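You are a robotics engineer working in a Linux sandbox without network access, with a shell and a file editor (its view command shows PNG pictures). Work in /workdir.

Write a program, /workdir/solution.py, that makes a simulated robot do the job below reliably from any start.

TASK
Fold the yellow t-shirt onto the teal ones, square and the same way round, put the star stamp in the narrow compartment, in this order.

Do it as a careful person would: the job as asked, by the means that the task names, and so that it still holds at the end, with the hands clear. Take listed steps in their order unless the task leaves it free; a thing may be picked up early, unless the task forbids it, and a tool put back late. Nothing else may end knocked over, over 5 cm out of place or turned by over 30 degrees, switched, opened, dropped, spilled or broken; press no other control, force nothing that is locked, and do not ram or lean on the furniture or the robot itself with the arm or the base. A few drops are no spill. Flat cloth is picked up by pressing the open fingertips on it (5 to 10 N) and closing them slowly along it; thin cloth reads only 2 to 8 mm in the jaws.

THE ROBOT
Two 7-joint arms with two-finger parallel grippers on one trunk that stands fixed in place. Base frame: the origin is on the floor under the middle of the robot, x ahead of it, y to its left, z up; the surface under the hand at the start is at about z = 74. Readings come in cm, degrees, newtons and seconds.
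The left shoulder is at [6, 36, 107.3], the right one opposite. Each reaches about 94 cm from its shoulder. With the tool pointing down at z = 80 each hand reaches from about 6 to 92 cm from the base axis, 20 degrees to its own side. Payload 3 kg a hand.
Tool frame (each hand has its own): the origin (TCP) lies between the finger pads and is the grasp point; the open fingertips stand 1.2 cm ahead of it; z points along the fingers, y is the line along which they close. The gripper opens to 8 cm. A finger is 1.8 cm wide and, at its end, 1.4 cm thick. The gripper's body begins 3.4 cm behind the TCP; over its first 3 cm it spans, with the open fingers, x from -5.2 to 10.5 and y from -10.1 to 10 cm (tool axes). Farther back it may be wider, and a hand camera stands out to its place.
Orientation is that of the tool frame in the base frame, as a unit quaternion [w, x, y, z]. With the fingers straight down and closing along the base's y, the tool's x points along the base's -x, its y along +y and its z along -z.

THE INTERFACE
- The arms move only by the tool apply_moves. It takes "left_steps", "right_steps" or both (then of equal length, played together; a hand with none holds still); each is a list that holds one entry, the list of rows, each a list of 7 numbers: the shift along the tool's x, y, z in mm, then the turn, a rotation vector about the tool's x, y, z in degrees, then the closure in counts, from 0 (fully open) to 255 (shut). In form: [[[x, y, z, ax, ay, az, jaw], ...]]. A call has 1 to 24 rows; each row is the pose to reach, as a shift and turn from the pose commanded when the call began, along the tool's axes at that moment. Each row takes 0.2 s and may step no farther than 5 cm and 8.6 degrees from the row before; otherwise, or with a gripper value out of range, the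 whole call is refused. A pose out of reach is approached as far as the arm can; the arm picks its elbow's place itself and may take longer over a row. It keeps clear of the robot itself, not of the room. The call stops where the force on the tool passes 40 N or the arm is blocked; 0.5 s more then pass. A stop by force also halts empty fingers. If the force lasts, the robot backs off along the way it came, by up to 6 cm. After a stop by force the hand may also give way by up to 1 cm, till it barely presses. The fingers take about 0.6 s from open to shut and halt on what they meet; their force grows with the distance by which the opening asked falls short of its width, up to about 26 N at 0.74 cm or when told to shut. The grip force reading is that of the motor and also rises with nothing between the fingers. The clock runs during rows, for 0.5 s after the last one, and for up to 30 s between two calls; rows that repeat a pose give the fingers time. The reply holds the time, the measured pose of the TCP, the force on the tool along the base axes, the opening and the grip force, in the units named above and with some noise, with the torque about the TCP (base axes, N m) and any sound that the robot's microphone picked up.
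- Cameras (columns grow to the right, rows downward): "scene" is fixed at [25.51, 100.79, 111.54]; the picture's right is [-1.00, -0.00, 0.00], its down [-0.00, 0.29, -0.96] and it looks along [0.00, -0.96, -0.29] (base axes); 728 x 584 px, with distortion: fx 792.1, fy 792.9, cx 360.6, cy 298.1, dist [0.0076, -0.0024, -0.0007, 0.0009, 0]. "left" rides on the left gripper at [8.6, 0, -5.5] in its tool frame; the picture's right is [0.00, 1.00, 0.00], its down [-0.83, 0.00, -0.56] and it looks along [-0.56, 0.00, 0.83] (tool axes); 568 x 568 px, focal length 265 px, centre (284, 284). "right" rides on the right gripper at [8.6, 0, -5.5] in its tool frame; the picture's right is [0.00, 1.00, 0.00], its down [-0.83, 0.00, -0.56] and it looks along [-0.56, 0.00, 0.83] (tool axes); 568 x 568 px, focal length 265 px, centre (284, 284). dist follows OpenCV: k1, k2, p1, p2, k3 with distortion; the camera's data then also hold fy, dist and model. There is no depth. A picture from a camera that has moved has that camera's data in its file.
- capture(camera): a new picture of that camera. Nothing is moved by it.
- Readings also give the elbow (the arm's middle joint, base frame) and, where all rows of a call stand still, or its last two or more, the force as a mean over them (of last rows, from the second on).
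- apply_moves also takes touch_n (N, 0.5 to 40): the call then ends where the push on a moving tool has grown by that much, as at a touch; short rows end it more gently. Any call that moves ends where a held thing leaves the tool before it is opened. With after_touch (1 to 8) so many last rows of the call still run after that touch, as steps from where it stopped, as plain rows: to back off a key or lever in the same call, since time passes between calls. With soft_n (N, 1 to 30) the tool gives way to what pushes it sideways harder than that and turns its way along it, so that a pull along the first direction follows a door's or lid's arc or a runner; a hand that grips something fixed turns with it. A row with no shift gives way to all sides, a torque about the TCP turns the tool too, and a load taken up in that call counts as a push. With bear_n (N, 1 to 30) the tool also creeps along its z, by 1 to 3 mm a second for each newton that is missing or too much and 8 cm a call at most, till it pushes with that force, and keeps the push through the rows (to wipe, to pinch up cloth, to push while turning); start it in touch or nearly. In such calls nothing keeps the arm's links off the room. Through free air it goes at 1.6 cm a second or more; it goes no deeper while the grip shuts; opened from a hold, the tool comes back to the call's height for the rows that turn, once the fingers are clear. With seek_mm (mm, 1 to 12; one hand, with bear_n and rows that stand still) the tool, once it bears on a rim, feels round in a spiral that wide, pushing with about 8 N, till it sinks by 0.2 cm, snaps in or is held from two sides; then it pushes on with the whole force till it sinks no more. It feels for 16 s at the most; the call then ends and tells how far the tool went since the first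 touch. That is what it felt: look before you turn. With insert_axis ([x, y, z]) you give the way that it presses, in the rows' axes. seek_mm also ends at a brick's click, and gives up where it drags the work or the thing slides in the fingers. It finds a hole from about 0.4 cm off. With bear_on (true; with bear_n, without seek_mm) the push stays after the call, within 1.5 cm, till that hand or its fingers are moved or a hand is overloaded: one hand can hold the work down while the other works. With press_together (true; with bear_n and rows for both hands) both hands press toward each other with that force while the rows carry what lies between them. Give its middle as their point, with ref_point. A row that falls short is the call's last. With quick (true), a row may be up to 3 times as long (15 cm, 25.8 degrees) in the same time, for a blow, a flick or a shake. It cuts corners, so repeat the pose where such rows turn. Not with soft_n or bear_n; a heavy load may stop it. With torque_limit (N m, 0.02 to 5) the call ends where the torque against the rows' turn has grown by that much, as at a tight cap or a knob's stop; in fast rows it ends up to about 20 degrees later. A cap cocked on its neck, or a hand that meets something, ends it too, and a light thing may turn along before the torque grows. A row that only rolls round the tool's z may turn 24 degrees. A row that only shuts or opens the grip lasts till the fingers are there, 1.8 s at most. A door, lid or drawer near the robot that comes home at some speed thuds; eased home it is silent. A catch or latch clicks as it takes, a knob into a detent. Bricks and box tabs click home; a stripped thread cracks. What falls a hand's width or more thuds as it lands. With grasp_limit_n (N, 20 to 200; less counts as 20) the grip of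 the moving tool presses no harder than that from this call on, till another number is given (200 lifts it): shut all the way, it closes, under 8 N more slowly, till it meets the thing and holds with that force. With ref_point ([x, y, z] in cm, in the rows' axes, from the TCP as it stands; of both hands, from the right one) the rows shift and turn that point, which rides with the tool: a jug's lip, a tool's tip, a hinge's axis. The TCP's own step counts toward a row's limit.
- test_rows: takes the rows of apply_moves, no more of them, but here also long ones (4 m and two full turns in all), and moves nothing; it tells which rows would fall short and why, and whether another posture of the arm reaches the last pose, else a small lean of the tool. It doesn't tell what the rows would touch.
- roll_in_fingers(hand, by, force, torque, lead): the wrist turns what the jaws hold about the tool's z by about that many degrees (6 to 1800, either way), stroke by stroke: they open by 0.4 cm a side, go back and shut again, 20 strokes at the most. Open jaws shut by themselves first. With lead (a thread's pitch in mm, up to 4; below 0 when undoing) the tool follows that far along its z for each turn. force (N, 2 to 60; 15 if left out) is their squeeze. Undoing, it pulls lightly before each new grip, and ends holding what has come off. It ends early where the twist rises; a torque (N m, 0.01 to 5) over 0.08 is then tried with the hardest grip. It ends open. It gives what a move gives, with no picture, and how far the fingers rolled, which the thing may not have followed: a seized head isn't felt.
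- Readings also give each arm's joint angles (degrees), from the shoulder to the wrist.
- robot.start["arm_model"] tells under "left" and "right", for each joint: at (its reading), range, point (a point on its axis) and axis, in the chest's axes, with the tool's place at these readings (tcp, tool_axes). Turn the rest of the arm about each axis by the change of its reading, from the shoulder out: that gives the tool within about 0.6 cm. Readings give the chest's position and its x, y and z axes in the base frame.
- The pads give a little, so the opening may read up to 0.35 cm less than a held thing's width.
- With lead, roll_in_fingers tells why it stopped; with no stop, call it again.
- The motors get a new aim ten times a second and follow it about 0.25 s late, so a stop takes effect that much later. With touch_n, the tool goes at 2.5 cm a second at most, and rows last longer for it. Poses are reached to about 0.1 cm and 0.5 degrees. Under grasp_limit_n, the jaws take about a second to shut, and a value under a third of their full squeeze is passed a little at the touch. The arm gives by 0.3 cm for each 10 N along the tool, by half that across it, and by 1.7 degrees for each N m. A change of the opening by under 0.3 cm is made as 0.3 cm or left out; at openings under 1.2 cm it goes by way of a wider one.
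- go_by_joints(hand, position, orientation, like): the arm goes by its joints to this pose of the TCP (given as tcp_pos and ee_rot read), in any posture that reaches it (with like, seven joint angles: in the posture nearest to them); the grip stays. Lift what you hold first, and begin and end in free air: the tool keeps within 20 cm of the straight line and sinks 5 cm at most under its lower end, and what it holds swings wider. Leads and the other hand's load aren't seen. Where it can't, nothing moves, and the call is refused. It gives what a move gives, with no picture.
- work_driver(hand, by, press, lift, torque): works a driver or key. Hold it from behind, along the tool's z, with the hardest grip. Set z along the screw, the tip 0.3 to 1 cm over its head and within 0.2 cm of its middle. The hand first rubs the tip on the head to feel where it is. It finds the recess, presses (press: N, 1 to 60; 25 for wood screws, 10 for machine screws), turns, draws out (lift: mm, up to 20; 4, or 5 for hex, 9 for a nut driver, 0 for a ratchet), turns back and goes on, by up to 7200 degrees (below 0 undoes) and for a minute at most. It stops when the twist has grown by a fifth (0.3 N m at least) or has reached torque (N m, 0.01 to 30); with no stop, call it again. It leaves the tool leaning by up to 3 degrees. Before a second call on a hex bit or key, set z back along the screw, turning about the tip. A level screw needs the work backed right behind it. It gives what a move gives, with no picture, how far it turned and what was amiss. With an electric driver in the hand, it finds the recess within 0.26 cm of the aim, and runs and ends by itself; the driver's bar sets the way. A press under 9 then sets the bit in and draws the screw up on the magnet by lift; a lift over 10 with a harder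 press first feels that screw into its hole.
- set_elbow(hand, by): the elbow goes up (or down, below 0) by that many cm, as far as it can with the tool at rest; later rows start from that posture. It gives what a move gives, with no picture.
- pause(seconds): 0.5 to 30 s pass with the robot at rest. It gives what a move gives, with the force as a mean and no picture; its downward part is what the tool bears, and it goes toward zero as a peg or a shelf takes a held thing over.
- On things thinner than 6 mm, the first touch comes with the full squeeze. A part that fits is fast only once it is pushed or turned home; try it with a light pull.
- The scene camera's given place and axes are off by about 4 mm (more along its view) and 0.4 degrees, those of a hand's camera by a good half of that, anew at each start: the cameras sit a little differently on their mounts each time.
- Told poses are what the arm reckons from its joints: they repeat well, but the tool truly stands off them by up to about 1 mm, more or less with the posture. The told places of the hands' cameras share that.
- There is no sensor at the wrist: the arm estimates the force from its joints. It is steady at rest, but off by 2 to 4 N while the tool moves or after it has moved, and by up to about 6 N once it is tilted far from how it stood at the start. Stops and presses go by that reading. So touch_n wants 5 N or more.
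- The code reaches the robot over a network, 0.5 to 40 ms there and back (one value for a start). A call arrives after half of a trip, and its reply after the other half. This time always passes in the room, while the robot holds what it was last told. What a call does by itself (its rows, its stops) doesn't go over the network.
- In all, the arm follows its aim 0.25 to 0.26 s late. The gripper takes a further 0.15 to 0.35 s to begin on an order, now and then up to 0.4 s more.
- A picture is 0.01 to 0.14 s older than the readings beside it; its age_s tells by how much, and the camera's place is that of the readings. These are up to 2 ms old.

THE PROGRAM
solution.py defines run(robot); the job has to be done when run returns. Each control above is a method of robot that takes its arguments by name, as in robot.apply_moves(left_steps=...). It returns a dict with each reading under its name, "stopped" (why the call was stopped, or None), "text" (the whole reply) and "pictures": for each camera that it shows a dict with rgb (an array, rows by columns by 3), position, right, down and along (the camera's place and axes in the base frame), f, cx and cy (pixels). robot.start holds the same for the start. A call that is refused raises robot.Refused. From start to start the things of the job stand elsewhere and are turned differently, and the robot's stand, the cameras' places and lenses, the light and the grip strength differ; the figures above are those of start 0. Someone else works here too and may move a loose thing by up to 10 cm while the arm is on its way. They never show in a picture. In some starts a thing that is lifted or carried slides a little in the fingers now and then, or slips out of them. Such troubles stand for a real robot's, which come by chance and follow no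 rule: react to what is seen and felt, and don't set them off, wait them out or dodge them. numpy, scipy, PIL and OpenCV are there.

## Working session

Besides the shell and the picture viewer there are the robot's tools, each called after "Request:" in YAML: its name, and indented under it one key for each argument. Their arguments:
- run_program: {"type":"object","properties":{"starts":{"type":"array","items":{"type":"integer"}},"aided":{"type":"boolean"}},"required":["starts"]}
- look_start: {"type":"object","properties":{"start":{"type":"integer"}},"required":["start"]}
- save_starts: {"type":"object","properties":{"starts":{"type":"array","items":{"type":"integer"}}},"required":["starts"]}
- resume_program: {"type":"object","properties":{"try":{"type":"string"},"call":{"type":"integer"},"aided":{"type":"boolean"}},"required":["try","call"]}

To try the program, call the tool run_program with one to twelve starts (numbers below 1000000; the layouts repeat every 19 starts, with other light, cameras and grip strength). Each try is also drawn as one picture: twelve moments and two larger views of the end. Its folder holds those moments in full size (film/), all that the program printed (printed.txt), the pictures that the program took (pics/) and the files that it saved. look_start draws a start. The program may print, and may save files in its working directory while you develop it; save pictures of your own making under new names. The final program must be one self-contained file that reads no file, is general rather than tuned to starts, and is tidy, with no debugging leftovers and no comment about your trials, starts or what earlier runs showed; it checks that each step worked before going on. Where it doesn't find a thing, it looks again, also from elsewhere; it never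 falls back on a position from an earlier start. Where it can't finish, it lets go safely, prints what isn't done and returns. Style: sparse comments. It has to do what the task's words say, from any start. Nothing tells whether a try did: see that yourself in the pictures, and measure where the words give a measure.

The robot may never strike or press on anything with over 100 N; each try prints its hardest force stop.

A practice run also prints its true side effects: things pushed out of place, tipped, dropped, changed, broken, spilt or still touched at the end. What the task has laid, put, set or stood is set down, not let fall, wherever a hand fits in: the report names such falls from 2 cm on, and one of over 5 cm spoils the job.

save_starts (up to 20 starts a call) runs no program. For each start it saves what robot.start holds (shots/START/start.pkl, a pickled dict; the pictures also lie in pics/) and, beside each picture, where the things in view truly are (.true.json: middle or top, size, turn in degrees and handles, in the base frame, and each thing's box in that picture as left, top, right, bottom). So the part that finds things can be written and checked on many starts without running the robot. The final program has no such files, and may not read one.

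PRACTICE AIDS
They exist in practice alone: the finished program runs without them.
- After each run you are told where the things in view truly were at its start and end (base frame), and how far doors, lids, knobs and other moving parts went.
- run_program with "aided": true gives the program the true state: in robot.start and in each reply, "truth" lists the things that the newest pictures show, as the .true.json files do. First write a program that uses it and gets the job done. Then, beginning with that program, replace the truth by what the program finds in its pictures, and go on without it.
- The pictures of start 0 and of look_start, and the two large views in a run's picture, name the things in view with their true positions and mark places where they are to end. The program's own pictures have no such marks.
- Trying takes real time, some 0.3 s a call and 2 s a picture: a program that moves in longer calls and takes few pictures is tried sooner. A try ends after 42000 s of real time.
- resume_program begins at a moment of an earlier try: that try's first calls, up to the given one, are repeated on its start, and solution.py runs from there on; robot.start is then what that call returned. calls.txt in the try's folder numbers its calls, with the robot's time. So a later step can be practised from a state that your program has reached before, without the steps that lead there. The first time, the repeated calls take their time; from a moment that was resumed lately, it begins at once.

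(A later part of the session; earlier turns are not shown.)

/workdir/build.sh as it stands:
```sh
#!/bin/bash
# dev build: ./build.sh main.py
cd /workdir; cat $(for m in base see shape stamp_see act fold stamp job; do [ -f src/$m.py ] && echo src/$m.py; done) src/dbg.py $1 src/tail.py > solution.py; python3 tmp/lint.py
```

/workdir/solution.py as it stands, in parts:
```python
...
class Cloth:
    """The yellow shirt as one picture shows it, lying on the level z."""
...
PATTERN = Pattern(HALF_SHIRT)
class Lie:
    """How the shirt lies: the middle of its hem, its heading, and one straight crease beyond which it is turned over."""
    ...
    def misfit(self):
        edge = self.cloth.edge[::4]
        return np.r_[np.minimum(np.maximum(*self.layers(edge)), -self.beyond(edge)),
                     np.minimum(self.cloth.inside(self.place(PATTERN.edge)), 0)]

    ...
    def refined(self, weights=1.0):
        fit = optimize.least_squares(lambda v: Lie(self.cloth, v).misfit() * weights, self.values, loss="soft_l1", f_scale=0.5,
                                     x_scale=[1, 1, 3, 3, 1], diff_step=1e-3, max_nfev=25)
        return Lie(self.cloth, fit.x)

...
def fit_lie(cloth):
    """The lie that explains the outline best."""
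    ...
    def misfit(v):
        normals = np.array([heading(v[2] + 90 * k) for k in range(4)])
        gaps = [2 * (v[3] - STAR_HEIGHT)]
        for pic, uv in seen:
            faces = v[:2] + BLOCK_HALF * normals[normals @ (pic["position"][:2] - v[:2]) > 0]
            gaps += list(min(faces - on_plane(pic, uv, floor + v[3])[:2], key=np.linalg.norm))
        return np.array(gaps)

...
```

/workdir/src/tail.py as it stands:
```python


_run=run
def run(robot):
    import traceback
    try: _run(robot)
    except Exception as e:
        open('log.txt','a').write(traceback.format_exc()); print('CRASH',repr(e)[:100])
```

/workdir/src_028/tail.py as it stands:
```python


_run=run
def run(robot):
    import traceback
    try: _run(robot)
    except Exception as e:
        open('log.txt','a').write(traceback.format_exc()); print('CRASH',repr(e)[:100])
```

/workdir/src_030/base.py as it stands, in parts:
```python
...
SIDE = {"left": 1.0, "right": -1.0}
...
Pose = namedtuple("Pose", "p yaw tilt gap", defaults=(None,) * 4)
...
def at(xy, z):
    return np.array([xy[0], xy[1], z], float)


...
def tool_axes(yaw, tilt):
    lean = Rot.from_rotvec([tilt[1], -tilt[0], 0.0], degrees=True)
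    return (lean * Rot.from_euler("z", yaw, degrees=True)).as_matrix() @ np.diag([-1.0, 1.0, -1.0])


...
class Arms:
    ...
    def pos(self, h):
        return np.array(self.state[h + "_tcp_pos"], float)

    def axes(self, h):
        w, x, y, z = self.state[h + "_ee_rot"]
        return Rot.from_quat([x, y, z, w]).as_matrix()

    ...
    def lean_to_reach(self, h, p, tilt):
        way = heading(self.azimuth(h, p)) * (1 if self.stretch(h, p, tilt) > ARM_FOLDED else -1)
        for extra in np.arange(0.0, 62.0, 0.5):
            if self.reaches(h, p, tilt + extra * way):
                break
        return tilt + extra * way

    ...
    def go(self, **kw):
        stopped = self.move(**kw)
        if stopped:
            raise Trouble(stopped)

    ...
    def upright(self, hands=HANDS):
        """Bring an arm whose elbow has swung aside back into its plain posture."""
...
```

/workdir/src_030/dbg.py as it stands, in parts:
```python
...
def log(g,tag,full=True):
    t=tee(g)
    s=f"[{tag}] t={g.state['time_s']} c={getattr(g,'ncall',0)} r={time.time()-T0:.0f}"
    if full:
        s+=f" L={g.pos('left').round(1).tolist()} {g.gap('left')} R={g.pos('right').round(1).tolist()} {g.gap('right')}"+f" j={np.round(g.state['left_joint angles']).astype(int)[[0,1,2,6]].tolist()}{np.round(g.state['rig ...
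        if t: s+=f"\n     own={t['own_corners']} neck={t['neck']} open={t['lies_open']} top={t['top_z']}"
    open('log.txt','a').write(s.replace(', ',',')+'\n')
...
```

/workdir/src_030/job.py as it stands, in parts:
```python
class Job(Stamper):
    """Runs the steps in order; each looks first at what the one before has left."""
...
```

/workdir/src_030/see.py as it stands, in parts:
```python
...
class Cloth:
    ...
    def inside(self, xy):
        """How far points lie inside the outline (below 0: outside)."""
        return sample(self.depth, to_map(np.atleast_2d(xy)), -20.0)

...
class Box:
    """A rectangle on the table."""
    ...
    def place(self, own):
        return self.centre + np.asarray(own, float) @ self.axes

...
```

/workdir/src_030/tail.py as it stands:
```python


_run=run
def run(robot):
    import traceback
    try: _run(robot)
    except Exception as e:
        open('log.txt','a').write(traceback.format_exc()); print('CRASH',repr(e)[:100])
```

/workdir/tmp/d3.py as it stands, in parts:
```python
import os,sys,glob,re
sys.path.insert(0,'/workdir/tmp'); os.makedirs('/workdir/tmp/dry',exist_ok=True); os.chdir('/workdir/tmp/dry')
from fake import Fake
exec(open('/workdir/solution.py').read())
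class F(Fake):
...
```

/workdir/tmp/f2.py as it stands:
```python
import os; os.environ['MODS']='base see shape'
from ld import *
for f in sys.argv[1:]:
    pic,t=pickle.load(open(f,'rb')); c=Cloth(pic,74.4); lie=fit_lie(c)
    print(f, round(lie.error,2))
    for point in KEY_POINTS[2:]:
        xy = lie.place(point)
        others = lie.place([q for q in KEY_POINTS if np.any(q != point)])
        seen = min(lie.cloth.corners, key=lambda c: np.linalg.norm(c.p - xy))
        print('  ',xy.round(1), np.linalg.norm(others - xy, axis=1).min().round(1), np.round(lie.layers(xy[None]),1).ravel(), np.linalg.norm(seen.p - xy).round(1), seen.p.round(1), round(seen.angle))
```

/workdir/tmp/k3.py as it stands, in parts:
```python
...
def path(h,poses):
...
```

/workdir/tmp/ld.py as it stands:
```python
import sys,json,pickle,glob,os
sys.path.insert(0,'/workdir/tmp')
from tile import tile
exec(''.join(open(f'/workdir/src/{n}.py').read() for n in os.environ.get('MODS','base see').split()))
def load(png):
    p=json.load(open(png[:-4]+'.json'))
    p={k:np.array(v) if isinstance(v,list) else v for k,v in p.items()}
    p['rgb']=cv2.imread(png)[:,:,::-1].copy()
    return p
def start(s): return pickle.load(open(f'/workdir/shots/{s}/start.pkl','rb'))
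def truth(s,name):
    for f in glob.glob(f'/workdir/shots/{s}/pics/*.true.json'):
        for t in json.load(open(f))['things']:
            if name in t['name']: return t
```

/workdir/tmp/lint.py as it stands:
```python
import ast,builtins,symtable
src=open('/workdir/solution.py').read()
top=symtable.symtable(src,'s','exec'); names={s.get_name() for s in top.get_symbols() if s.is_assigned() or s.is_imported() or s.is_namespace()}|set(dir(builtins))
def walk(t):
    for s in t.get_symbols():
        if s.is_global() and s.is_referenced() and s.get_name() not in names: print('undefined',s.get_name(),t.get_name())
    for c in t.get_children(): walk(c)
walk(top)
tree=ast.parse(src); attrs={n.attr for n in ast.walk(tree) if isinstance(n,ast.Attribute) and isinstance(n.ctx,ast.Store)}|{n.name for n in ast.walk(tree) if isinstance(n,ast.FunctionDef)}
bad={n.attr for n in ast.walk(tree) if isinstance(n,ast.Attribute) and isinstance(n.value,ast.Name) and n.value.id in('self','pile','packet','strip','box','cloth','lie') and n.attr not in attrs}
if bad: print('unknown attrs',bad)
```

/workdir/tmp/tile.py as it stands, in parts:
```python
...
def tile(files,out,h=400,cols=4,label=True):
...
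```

View /workdir/tmp/t.png

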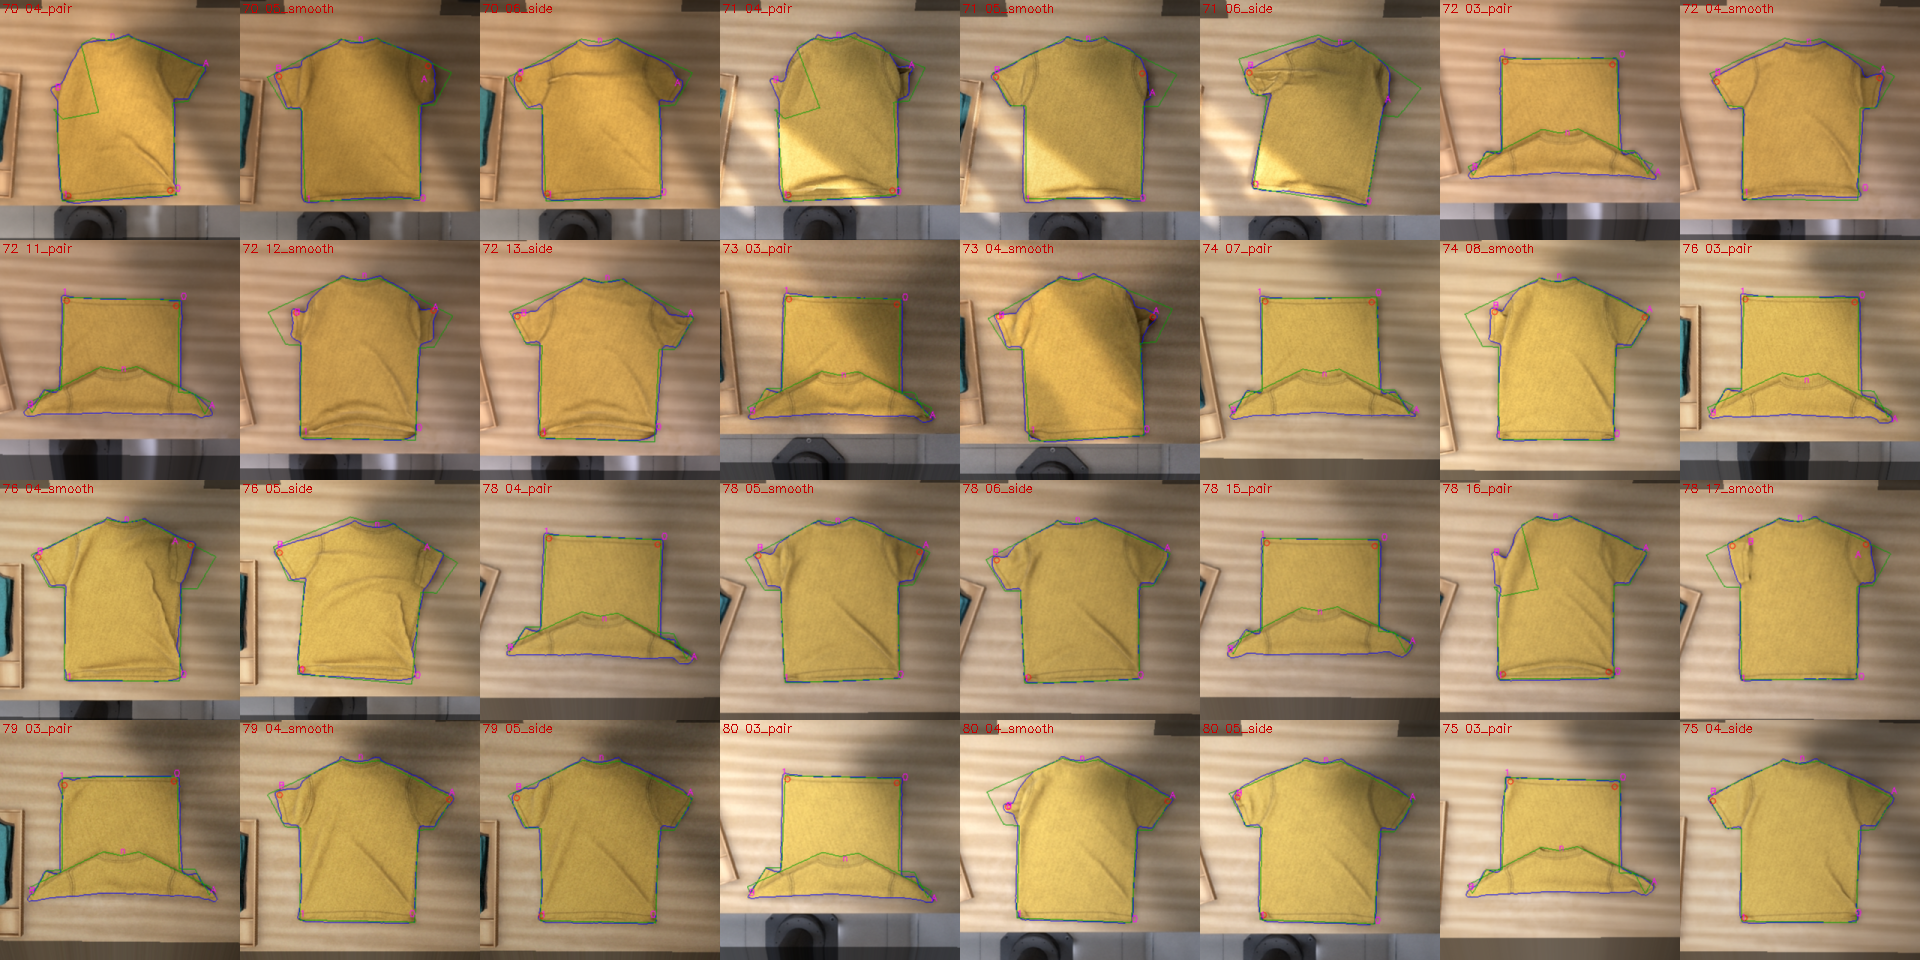

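```bash
cd /workdir
cat > tmp/p1.py <<'E'
LIMIT=5000
def run(robot):
    import itertools
    g=Job(robot)
    g.go(left=Pose([56,-6,95],-90,[0,-6],0),right=Pose([56,-22,95],90,[0,6],0))
    g.upright()
    out=open('log.txt','a'); first=True
    for hem,yc,turn,(sep,off),(lL,lR) in itertools.product((33,37,43),(-8,-14,-20),(0,10),((14,0),(13,15),(12,30)),((6,6),(14,6),(6,14),(14,14))):
        box=Box([hem,yc],turn,[1,1]); steps={}
        for h,lean,yaw,ac in (('left',lL,turn-90+off,sep-7),('right',lR,turn+90,-7)):
            rows=[]
            for al,z in [(22,86),(22,86),(18,85.5),(14,85),(11,84),(8,82),(5,80),(3.3,77),(0,77.4),(0,86)]:
                p=at(box.place([al,ac]),z); tilt=g.lean_to_reach(h,p,-lean*SIDE[h]*box.axes[1])
                back=g.axes(h).T
                rows.append([*(back@(p-g.pos(h))*10).tolist(),*Rot.from_matrix(back@tool_axes(yaw,tilt)).as_rotvec(degrees=True).tolist(),255])
            steps[h+'_steps']=[rows]
        r=robot.test_rows(**steps)
        if first: out.write(repr({k:v for k,v in r.items() if k!='pictures'})[:1500]+'\n'); first=False
        out.write(f'{hem} {yc} {turn} {sep} {off} {lL} {lR} | '+r['text'].replace('\n',' | ')[:400]+'\n')
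E
./build.sh tmp/p1.py
```

```text
(no output)
```

Request:
run_program:
  starts: [0]
  aided: true

```text
start 0: the program ran to its end; ended at 11 s after 217 calls; force stops 0; side effects: none; picture: runs/031_start0/film.png
truly, at the start (base frame, cm): yellow t-shirt middle [67.3, -50.1, 76.2], its own corners (two of the hem, then the upper outer ends) [[62.6, -53.0, 74.3], [67.7, -49.4, 74.2], [71.4, -55.8, 74.1], [61.4, -39.3, 74.2]], the middle of its top edge [71.4, -46.0, 74.2], 22% lying open; star stamp middle [35.4, 46.5, 77.1], turned -88.0 degrees; narrow compartment top [37.0, 21.1, 74.5], turned -90.0 degrees; folded teal t-shirt middle [52.9, 21.0, 77.6], turned -90.0 degrees; folded teal t-shirt middle [53.6, 21.0, 75.5], turned -91.0 degrees; shirt tray middle [49.9, 21.1, 74.8], turned -90.0 degrees
truly, at the end (base frame, cm): yellow t-shirt middle [67.3, -50.1, 76.2], its own corners (two of the hem, then the upper outer ends) [[62.6, -53.0, 74.3], [67.7, -49.4, 74.2], [71.4, -55.8, 74.1], [61.4, -39.3, 74.2]], the middle of its top edge [71.4, -46.0, 74.2], 22% lying open; star stamp middle [35.4, 46.5, 77.1], turned -88.0 degrees; narrow compartment top [37.0, 21.1, 74.5], turned -90.0 degrees; folded teal t-shirt middle [52.9, 21.0, 77.6], turned -90.0 degrees; folded teal t-shirt middle [53.6, 21.0, 75.5], turned -91.0 degrees; shirt tray middle [49.9, 21.1, 74.8], turned -90.0 degrees
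```

```bash
cd /workdir && head -c 1200 runs/031_start0/log.txt; echo; echo; python3 - <<'E'
import re,collections
D={}; kinds=collections.Counter()
for l in open('/workdir/runs/031_start0/log.txt'):
    m=re.match(r'(\d+) (\S+) (\d+) (\d+) (\d+) (\d+) (\d+) \| (.*)',l)
    if m:
        k=tuple(map(int,m.groups()[:7])); D[k]=m[8]; kinds[re.sub(r'[\d.]+','N',m[8])[:260]]+=1
for k,v in kinds.most_common(6): print(v,k)
for hem in (33,37,43):
  for yc in (-8,-14,-20):
    print(hem,yc,'   '.join(' '.join(''.join('X' if 'other arm' in D[(hem,yc,t,s,o,a,b)] else ('s' if 'short by' in D[(hem,yc,t,s,o,a,b)] else '.') for a,b in ((6,6),(14,6),(6,14),(14,14))) for s,o in ((14,0),(13,15),(12,30))) for t in (0,10)))
E
```

```text
{'stopped': None, 'text': 'every row is in reach', 'every row is in reach': '', 'truth': [{'name': 'yellow t-shirt', 'centre': [67.3, -50.1, 76.2], 'corners': [[56.6, -53.2, 75.5], [68.9, -59.4, 75.7], [77.5, -45.5, 75.1], [60.3, -39.3, 74.5]], 'top_z': 80.5, 'own_corners': [[62.6, -53.0, 74.3], [67.7, -49.4, 74.2], [71.4, -55.8, 74.1], [61.4, -39.3, 74.2]], 'lies_open': 0.22, 'neck': [71.4, -46.0, 74.2]}, {'name': 'star stamp', 'centre': [35.4, 46.5, 77.1], 'size': [3.8, 3.8, 6.3], 'yaw': -88.0, 'tilt': 0, 'foot_top_z': [74.0, 80.3]}, {'name': 'narrow compartment', 'top': [37.0, 21.1, 74.5], 'size': [21.0, 5.8], 'yaw': -90.0}, {'name': 'folded teal t-shirt', 'centre': [52.9, 21.0, 77.6], 'size': [18.9, 22.9, 2.1], 'yaw': -90.0, 'tilt': 0, 'foot_top_z': [76.6, 78.7]}, {'name': 'folded teal t-shirt', 'centre': [53.6, 21.0, 75.5], 'size': [18.9, 22.9, 2.1], 'yaw': -91.0, 'tilt': 0, 'foot_top_z': [74.3, 76.7]}, {'name': 'shirt tray', 'centre': [49.9, 21.1, 74.8], 'size': [23.0, 33.0, 1.6], 'yaw': -90.0, 'tilt': 0, 'foot_top_z': [74.0, 75.6]}]}
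33 -8 0 14 0 6 6 | every row is in reach
33 -8 0 14 0 14 6 | every row is in reach
33 -8 0 14 0 6 14 | every row is in reach
33 -8 0 14 0 14 14

170 every row is in reach
20 left hand would fall short: row N (row N: the arm would meet the other arm; short by N cm and N degrees; another posture of the arm reaches the last pose)
13 left hand would fall short: row N, N (row N: the arm would meet the other arm; short by N cm and N degrees; another posture of the arm reaches the last pose)
5 left hand would fall short: row N, N, N (row N: the arm would meet the other arm; short by N cm and N degrees; another posture of the arm reaches the last pose)
2 left hand would fall short: row N, N, N, N (row N: the arm would meet the other arm; short by N cm and N degrees; another posture of the arm reaches the last pose)
2 left hand would fall short: row N (row N: the arm would meet the other arm; short by N cm and N degrees; no clear posture reaches the last pose from here; it does with the tool turned by [-N, N, -N] degrees about the base axes)
33 -8 .... ..X. ..X.   .... ..X. ..X.
33 -14 ..X. .... ..X.   ..X. .... X.X.
33 -20 X.X. X.X. XXX.   X.X. X.X. XXX.
37 -8 .... .... ....   .... .... ....
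37 -14 .... ..X. ..X.   .... ..X. ..X.
37 -20 X... X.X. X.X.   X.X. X.X. X.X.
43 -8 .... .... ....   .... .... ....
43 -14 .... .... ..X.   .... .... ..X.
43 -20 .... ..X. ..X.   .... X.X. X.X.
```

```bash
cd /workdir && ls runs/030_start69/film; grep -A1 -E "^\[(pinched|over|fit)" runs/030_start69/log.txt | grep -A1 -E "t=(735|746|750|760)\." | cut -c1-220; sed -n 378,386p runs/030_start69/calls.txt; python3 - <<'E'
import glob,pickle,cv2,sys,numpy as np,json
sys.path.insert(0,'/workdir/tmp'); from tile import tile
ims=[pickle.load(open(glob.glob(f'/workdir/runs/030_start69/v{v}_*.pkl')[0],'rb'))[0]['rgb'][::-1,::-1,::-1].copy() for v in (31,32)]
fs=sorted(glob.glob('/workdir/runs/030_start69/film/*'))
ims+=[cv2.imread(f) for f in fs if 700<int(f.split('_')[-1][:-5])<830]
tile(ims,'/workdir/tmp/t.png',500,4)
E
```

```text
00_0s.png
01_40s.png
02_81s.png
03_124s.png
04_184s.png
05_258s.png
06_323s.png
07_447s.png
08_617s.png
09_762s.png
10_893s.png
11_1026s.png
[fit err=0.41 v=[39.7,-15.1,1.9,-98.2,19.2] area=1457 over=-0.2] t=735.1 c=374 r=4277 L=[60.0,45.9,96.2] 8.0 R=[58.4,-12.3,120.8] 7.97 j=[-5,8,-5,-11][13,11,11,24]
     own=[[40.5,-30.8,75.1],[39.2,1.0,75.1],[72.8,8.6,76.1],[70.9,-35.1,74.9]] neck=[81.9,-13.5,74.2] open=0.97 top=76.4
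--
[pinched] t=746.4 c=380 r=4352 L=[71.9,6.6,75.7] 0.75 R=[40.8,-1.6,75.4] 0.26 j=[22,56,3,28][32,29,10,56]
     own=[[40.5,-30.8,75.1],[40.6,-1.6,75.6],[72.9,6.5,75.9],[70.9,-35.1,74.9]] neck=[82.0,-13.4,74.2] open=0.94 top=76.7
[over] t=750.4 c=382 r=4409 L=[72.6,-9.5,77.0] 0.83 R=[41.0,-3.8,77.4] 0.25 j=[32,72,4,36][30,25,10,52]
     own=[[40.6,-26.6,74.9],[40.9,-3.8,77.6],[73.6,-9.8,77.2],[70.6,-28.7,74.9]] neck=[80.7,-6.4,74.2] open=0.68 top=77.8
--
[fit err=1.47 v=[38.9,-13.3,9.1,-262.6,9.7] area=730 over=14.5] t=760.3 c=386 r=4492 L=[60.0,46.0,95.9] 8.0 R=[60.2,-10.8,117.4] 7.96 j=[-5,8,-6,-11][12,12,14,26]
     own=[[40.3,-28.1,74.9],[40.7,-7.3,77.7],[72.4,-16.4,75.8],[70.9,-29.6,74.9]] neck=[80.7,-7.8,74.2] open=0.65 top=78.2
378 741.4 s apply_moves
379 743.3 s apply_moves
380 746.4 s apply_moves
381 747.7 s apply_moves
382 750.4 s apply_moves
383 754.4 s apply_moves
384 757.9 s apply_moves
385 760.3 s apply_moves
386 760.3 s capture
```

View /workdir/tmp/t.png

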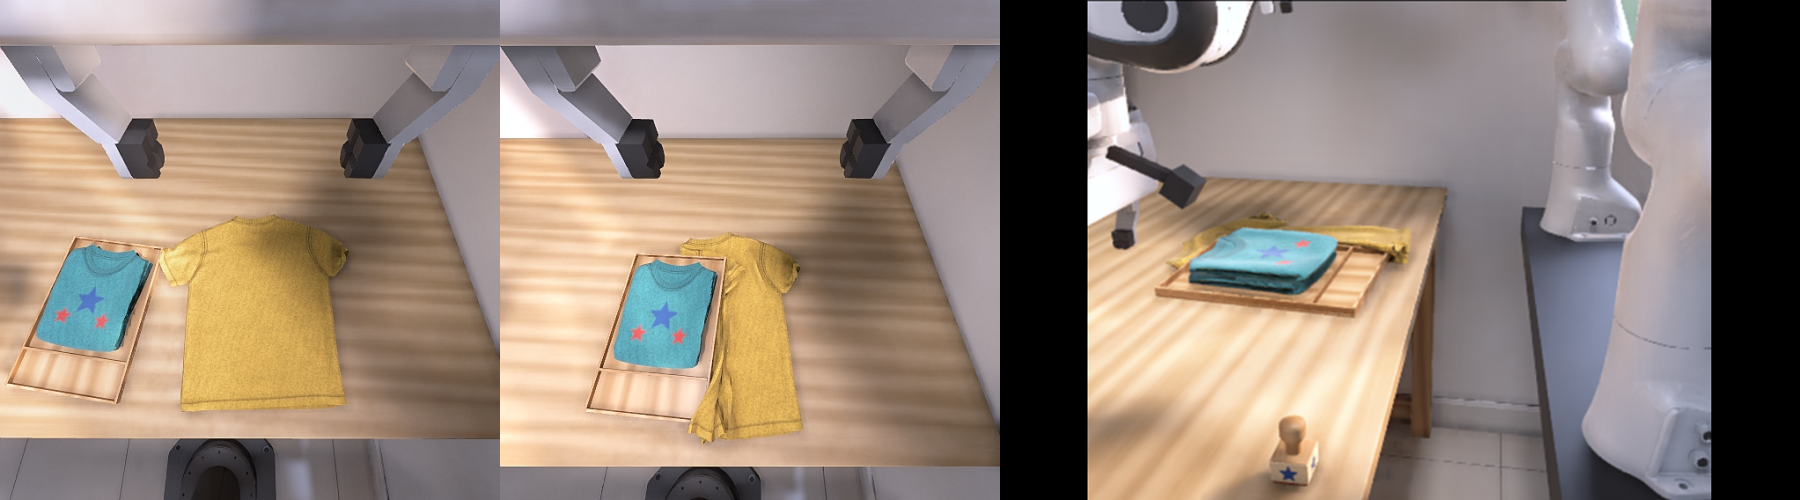

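```bash
cd /workdir && cat tmp/sub.py && cat > tmp/f1.py <<'E'
import os,sys,glob
os.makedirs('/workdir/tmp/dry',exist_ok=True); os.chdir('/workdir/tmp/dry')
exec(open('/workdir/solution.py').read())
from multiprocessing import Pool
def body(lie):
    l=Lie(lie.cloth,[*lie.values[:3],0,100])
    for _ in range(2):
        own=np.vstack([l.own(l.cloth.edge[::4]),PATTERN.edge]); w=np.abs(own[:,1])<np.where(own[:,0]>20,9,np.inf)
        l=l.refined(w)
    own=np.vstack([l.own(l.cloth.edge[::4]),PATTERN.edge]); w=np.abs(own[:,1])<np.where(own[:,0]>20,9,np.inf)
    m=l.misfit()
    return l,np.sqrt(np.mean(m[w]**2)),-l.misfit()[:len(l.cloth.edge[::4])].min()
def one(f):
    pic,t=pickle.load(open(f,'rb')); c=Cloth(pic,74.4)
    if c.area<1180: return None
    lie=fit_lie(c); l,e,o=body(lie); s=''
    for side in (1,-1):
        tip=l.own(c.edge[np.argmax(c.edge@(side*l.axes[1]+0.3*l.axes[0]))])
        s+=f' [{24.6-abs(tip[1]):.1f} d{0.9*(38-0.49*(abs(tip[1])-15)-tip[0]):.1f}]'
    return f"{f[14:-4].replace('_start','_')} a{c.area:.0f} old={lie.is_flat:d} e={e:.2f} out={o:.1f}{s}"
fs=[f for f in sorted(glob.glob('/workdir/runs/0[23][80]_start*/v*.pkl')) if not (('start73' in f and int(f.split('/v')[1][:2])>5) or ('start69' in f and 8<int(f.split('/v')[1][:2])<25))and 'box' not in f and '020' not in f]
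with Pool(8) as p:
    for r in p.map(one,fs):
        if r: print(r)
E
nproc; python3 tmp/f1.py
```

```text
def sub(f,a,b,n=1):
    s=open(f).read(); assert s.count(a)>=1,(f,a); open(f,'w').write(s.replace(a,b) if n==0 else s.replace(a,b,n))
def between(f,a,b,new):
    s=open(f).read(); i=s.index(a); j=s.index(b,i) if b else len(s); open(f,'w').write(s[:i]+new+s[j:])
2
028_39/v06_side a1395 old=1 e=0.23 out=1.9 [4.5 d1.2] [3.2 d-1.8]
028_39/v07_bad a1207 old=0 e=1.96 out=0.8 [9.9 d-0.1] [3.4 d-0.6]
028_39/v08_pair a1205 old=0 e=1.93 out=0.8 [9.7 d-0.1] [3.7 d-0.5]
028_39/v09_pair a1230 old=0 e=1.30 out=0.4 [7.2 d0.4] [3.7 d1.5]
028_39/v10_side a1347 old=1 e=0.53 out=0.3 [2.1 d0.8] [2.5 d0.2]
028_40/v05_heap a1397 old=1 e=0.32 out=0.4 [2.6 d-0.3] [0.6 d0.3]
028_42/v04_pair a1379 old=0 e=0.22 out=1.0 [6.8 d4.5] [-0.2 d-0.3]
028_42/v05_side a1414 old=1 e=0.35 out=0.8 [3.3 d2.9] [5.2 d0.4]
028_43/v07_side a1411 old=1 e=0.19 out=1.1 [0.7 d0.8] [3.8 d-0.9]
028_47/v09_side a1338 old=1 e=0.29 out=0.9 [5.9 d0.2] [2.7 d0.1]
028_50/v07_side a1386 old=1 e=0.21 out=0.7 [1.1 d1.2] [4.3 d-0.4]
028_50/v14_side a1380 old=1 e=0.37 out=0.6 [3.2 d0.7] [0.5 d0.6]
028_54/v05_heap a1352 old=1 e=0.24 out=1.6 [3.0 d-1.2] [4.9 d0.2]
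028_54/v08_side a1368 old=1 e=0.16 out=0.6 [6.0 d2.0] [1.1 d2.2]
028_54/v09_side a1216 old=0 e=1.51 out=0.5 [11.7 d1.2] [0.7 d1.1]
028_55/v04_side a1504 old=1 e=0.36 out=1.0 [0.1 d0.1] [-0.3 d-0.3]
030_69/v07_side a1459 old=1 e=0.27 out=0.9 [1.4 d-0.2] [0.3 d-0.1]
030_69/v08_side a1459 old=1 e=0.27 out=0.9 [1.4 d-0.2] [0.2 d-0.1]
030_69/v25_side a1454 old=1 e=0.34 out=1.0 [0.9 d-0.3] [2.8 d1.8]
030_69/v26_smooth a1453 old=1 e=0.33 out=1.0 [0.9 d-0.2] [2.9 d1.5]
030_69/v27_smooth a1454 old=1 e=0.33 out=1.0 [1.0 d-0.4] [2.7 d2.1]
030_69/v28_smooth a1453 old=1 e=0.33 out=1.0 [1.0 d-0.4] [2.9 d1.7]
030_69/v29_smooth a1456 old=1 e=0.33 out=1.1 [0.8 d-0.6] [2.9 d1.7]
030_69/v30_smooth a1456 old=1 e=0.33 out=0.9 [1.0 d-0.4] [2.7 d1.9]
030_69/v31_side a1457 old=1 e=0.34 out=0.9 [0.9 d0.8] [2.2 d1.7]
030_70/v04_pair a1341 old=0 e=0.25 out=0.8 [8.1 d6.4] [-0.2 d-0.6]
030_70/v05_smooth a1411 old=1 e=0.36 out=0.9 [2.1 d0.4] [5.0 d0.2]
030_70/v06_side a1387 old=1 e=0.50 out=0.9 [1.7 d1.0] [2.7 d3.3]
030_70/v16_heap a1423 old=1 e=0.27 out=1.0 [3.3 d-0.2] [0.4 d-0.5]
030_70/v19_side a1446 old=1 e=0.18 out=0.7 [0.7 d0.4] [0.2 d-0.2]
030_71/v04_pair a1344 old=0 e=0.33 out=1.0 [6.9 d4.3] [4.4 d1.2]
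030_71/v05_smooth a1410 old=1 e=0.40 out=1.0 [-0.1 d0.6] [8.0 d3.1]
030_71/v06_side a1287 old=1 e=0.67 out=0.6 [2.4 d3.6] [8.7 d1.8]
030_72/v04_smooth a1354 old=1 e=0.82 out=1.1 [0.8 d2.1] [2.7 d1.9]
030_72/v05_pair a1362 old=0 e=1.14 out=1.9 [1.6 d2.2] [0.5 d1.8]
030_72/v06_smooth a1400 old=1 e=0.25 out=1.1 [5.0 d0.5] [5.5 d-0.1]
030_72/v07_side a1339 old=1 e=0.66 out=0.8 [5.0 d0.5] [4.3 d2.8]
030_72/v12_smooth a1350 old=1 e=0.20 out=0.7 [6.6 d2.5] [3.7 d0.4]
030_72/v13_side a1412 old=1 e=0.36 out=1.1 [1.2 d1.1] [0.1 d0.0]
030_72/v27_smooth a1369 old=1 e=0.40 out=0.7 [5.8 d0.8] [1.5 d1.8]
030_73/v04_smooth a1388 old=1 e=0.34 out=0.9 [1.8 d0.2] [4.1 d3.2]
030_73/v05_side a1463 old=1 e=0.35 out=1.0 [0.4 d0.6] [1.3 d0.1]
030_74/v08_smooth a1371 old=1 e=0.18 out=0.5 [6.8 d2.1] [0.1 d0.2]
030_74/v09_pair a1381 old=0 e=0.64 out=0.8 [2.1 d0.7] [-0.0 d0.6]
030_74/v10_smooth a1346 old=1 e=0.23 out=0.5 [5.1 d2.8] [5.7 d1.2]
030_74/v11_side a1327 old=1 e=0.69 out=0.7 [2.8 d5.2] [5.4 d1.8]
030_75/v04_side a1467 old=1 e=0.19 out=0.9 [0.2 d0.6] [-0.4 d-0.1]
030_76/v04_smooth a1376 old=1 e=0.30 out=0.8 [0.8 d0.4] [5.3 d-0.6]
030_76/v05_side a1344 old=1 e=0.72 out=0.7 [0.7 d1.2] [3.7 d0.0]
030_77/v04_side a1452 old=1 e=0.21 out=0.9 [0.3 d0.2] [1.5 d-0.4]
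030_78/v05_smooth a1397 old=1 e=0.22 out=0.7 [2.4 d-0.1] [1.6 d0.1]
030_78/v06_side a1434 old=1 e=0.18 out=0.8 [1.8 d0.6] [0.7 d0.1]
030_78/v16_pair a1349 old=0 e=0.19 out=0.6 [7.8 d3.3] [0.3 d0.0]
030_78/v17_smooth a1385 old=1 e=0.21 out=0.9 [5.9 d0.1] [5.3 d-0.2]
030_78/v18_side a1331 old=1 e=0.64 out=0.7 [4.8 d0.9] [5.5 d0.3]
030_79/v04_smooth a1449 old=1 e=0.27 out=0.9 [2.1 d0.5] [-0.4 d-0.2]
030_79/v05_side a1469 old=1 e=0.26 out=1.0 [1.2 d0.6] [0.3 d0.3]
030_80/v04_smooth a1418 old=1 e=0.26 out=0.9 [4.7 d5.2] [-0.4 d-0.1]
030_80/v05_side a1481 old=1 e=0.26 out=0.9 [1.1 d0.8] [0.5 d0.6]
030_80/v17_smooth a1444 old=1 e=0.24 out=0.9 [2.2 d0.2] [-0.5 d-0.2]
030_80/v18_side a1451 old=1 e=0.23 out=0.9 [1.0 d0.2] [-0.1 d0.2]
```

```bash
cd /workdir && python3 - <<'E'
s=open('tmp/f1.py').read()
s=s.replace("d{0.9*(38-0.49*(abs(tip[1])-15)-tip[0]):.1f}]'","n{-c.inside(l.place([[39,13*side],[37,17*side]])).round(1)}]'").replace("and 'box' not in f","and ('smooth' in f or 'pair' in f or '/028' in f) and 'box' not in f and 'start69' not in f")
open('tmp/f2.py','w').write(s)
E
python3 tmp/f2.py
```

```text
028_39/v06_side a1395 old=1 e=0.23 out=1.9 [4.5 n[0.6 2.5]] [3.2 n[-1.1 -1.2]]
028_39/v07_bad a1207 old=0 e=1.96 out=0.8 [9.9 n[-0.8  1.9]] [3.4 n[-0.3 -0.2]]
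028_39/v08_pair a1205 old=0 e=1.93 out=0.8 [9.7 n[-0.9  1.8]] [3.7 n[-0.3 -0.2]]
028_39/v09_pair a1230 old=0 e=1.30 out=0.4 [7.2 n[-0.1 -0.1]] [3.7 n[0.7 1.1]]
028_39/v10_side a1347 old=1 e=0.53 out=0.3 [2.1 n[0.6 1.3]] [2.5 n[0.  0.6]]
028_40/v05_heap a1397 old=1 e=0.32 out=0.4 [2.6 n[0.6 0.6]] [0.6 n[ 0.3 -0.2]]
028_42/v04_pair a1379 old=0 e=0.22 out=1.0 [6.8 n[1.8 4.4]] [-0.2 n[-0.8 -0.9]]
028_42/v05_side a1414 old=1 e=0.35 out=0.8 [3.3 n[-0.5 -0.3]] [5.2 n[-0.6 -0.9]]
028_43/v07_side a1411 old=1 e=0.19 out=1.1 [0.7 n[ 0.  -0.1]] [3.8 n[-0.8 -1. ]]
028_47/v09_side a1338 old=1 e=0.29 out=0.9 [5.9 n[1.6 0.3]] [2.7 n[0.5 1.3]]
028_50/v07_side a1386 old=1 e=0.21 out=0.7 [1.1 n[0.3 0.4]] [4.3 n[-0.8 -0.9]]
028_50/v14_side a1380 old=1 e=0.37 out=0.6 [3.2 n[0.6 2.2]] [0.5 n[0.3 0.1]]
028_54/v05_heap a1352 old=1 e=0.24 out=1.6 [3.0 n[-0.5 -0.3]] [4.9 n[0.7 1.6]]
028_54/v08_side a1368 old=1 e=0.16 out=0.6 [6.0 n[0.9 2.7]] [1.1 n[0.1 0.3]]
028_54/v09_side a1216 old=0 e=1.51 out=0.5 [11.7 n[0.5 3.9]] [0.7 n[0.3 0.3]]
028_55/v04_side a1504 old=1 e=0.36 out=1.0 [0.1 n[-0.7 -0.9]] [-0.3 n[-1.1 -1. ]]
030_70/v04_pair a1341 old=0 e=0.25 out=0.8 [8.1 n[2.9 5.5]] [-0.2 n[-0.9 -0.9]]
030_70/v05_smooth a1411 old=1 e=0.36 out=0.9 [2.1 n[0.2 1.3]] [5.0 n[-0.5 -0.8]]
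030_71/v04_pair a1344 old=0 e=0.33 out=1.0 [6.9 n[1.6 4.1]] [4.4 n[-0.2  1.8]]
030_71/v05_smooth a1410 old=1 e=0.40 out=1.0 [-0.1 n[-0.3 -0.2]] [8.0 n[-0.4  1.5]]
030_72/v04_smooth a1354 old=1 e=0.82 out=1.1 [0.8 n[1.5 1.3]] [2.7 n[1.2 2.3]]
030_72/v05_pair a1362 old=0 e=1.14 out=1.9 [1.6 n[1.8 1.3]] [0.5 n[2.  2.8]]
030_72/v06_smooth a1400 old=1 e=0.25 out=1.1 [5.0 n[-0.4 -0.5]] [5.5 n[-1.  -1.2]]
030_72/v12_smooth a1350 old=1 e=0.20 out=0.7 [6.6 n[1.3 2.6]] [3.7 n[-0.2  1.6]]
030_72/v27_smooth a1369 old=1 e=0.40 out=0.7 [5.8 n[0.5 0.3]] [1.5 n[-0.2 -0.2]]
030_73/v04_smooth a1388 old=1 e=0.34 out=0.9 [1.8 n[0.6 1.5]] [4.1 n[0.4 2.7]]
030_74/v08_smooth a1371 old=1 e=0.18 out=0.5 [6.8 n[1.3 1.9]] [0.1 n[-0.4 -0.5]]
030_74/v09_pair a1381 old=0 e=0.64 out=0.8 [2.1 n[2.  2.5]] [-0.0 n[ 0.1 -0.8]]
030_74/v10_smooth a1346 old=1 e=0.23 out=0.5 [5.1 n[ 0.2 -0.3]] [5.7 n[-0.1 -0.1]]
030_76/v04_smooth a1376 old=1 e=0.30 out=0.8 [0.8 n[0.  0.1]] [5.3 n[-0.4 -0.6]]
030_78/v05_smooth a1397 old=1 e=0.22 out=0.7 [2.4 n[0.1 1. ]] [1.6 n[-0.  0.]]
030_78/v16_pair a1349 old=0 e=0.19 out=0.6 [7.8 n[2.4 3.1]] [0.3 n[-0.6 -0.7]]
030_78/v17_smooth a1385 old=1 e=0.21 out=0.9 [5.9 n[-0.3 -0.1]] [5.3 n[-0.8 -1. ]]
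030_79/v04_smooth a1449 old=1 e=0.27 out=0.9 [2.1 n[0.  1.4]] [-0.4 n[-0.8 -0.9]]
030_80/v04_smooth a1418 old=1 e=0.26 out=0.9 [4.7 n[0.4 2.1]] [-0.4 n[-0.8 -1.1]]
030_80/v17_smooth a1444 old=1 e=0.24 out=0.9 [2.2 n[0.2 0.6]] [-0.5 n[-0.8 -1.1]]
```

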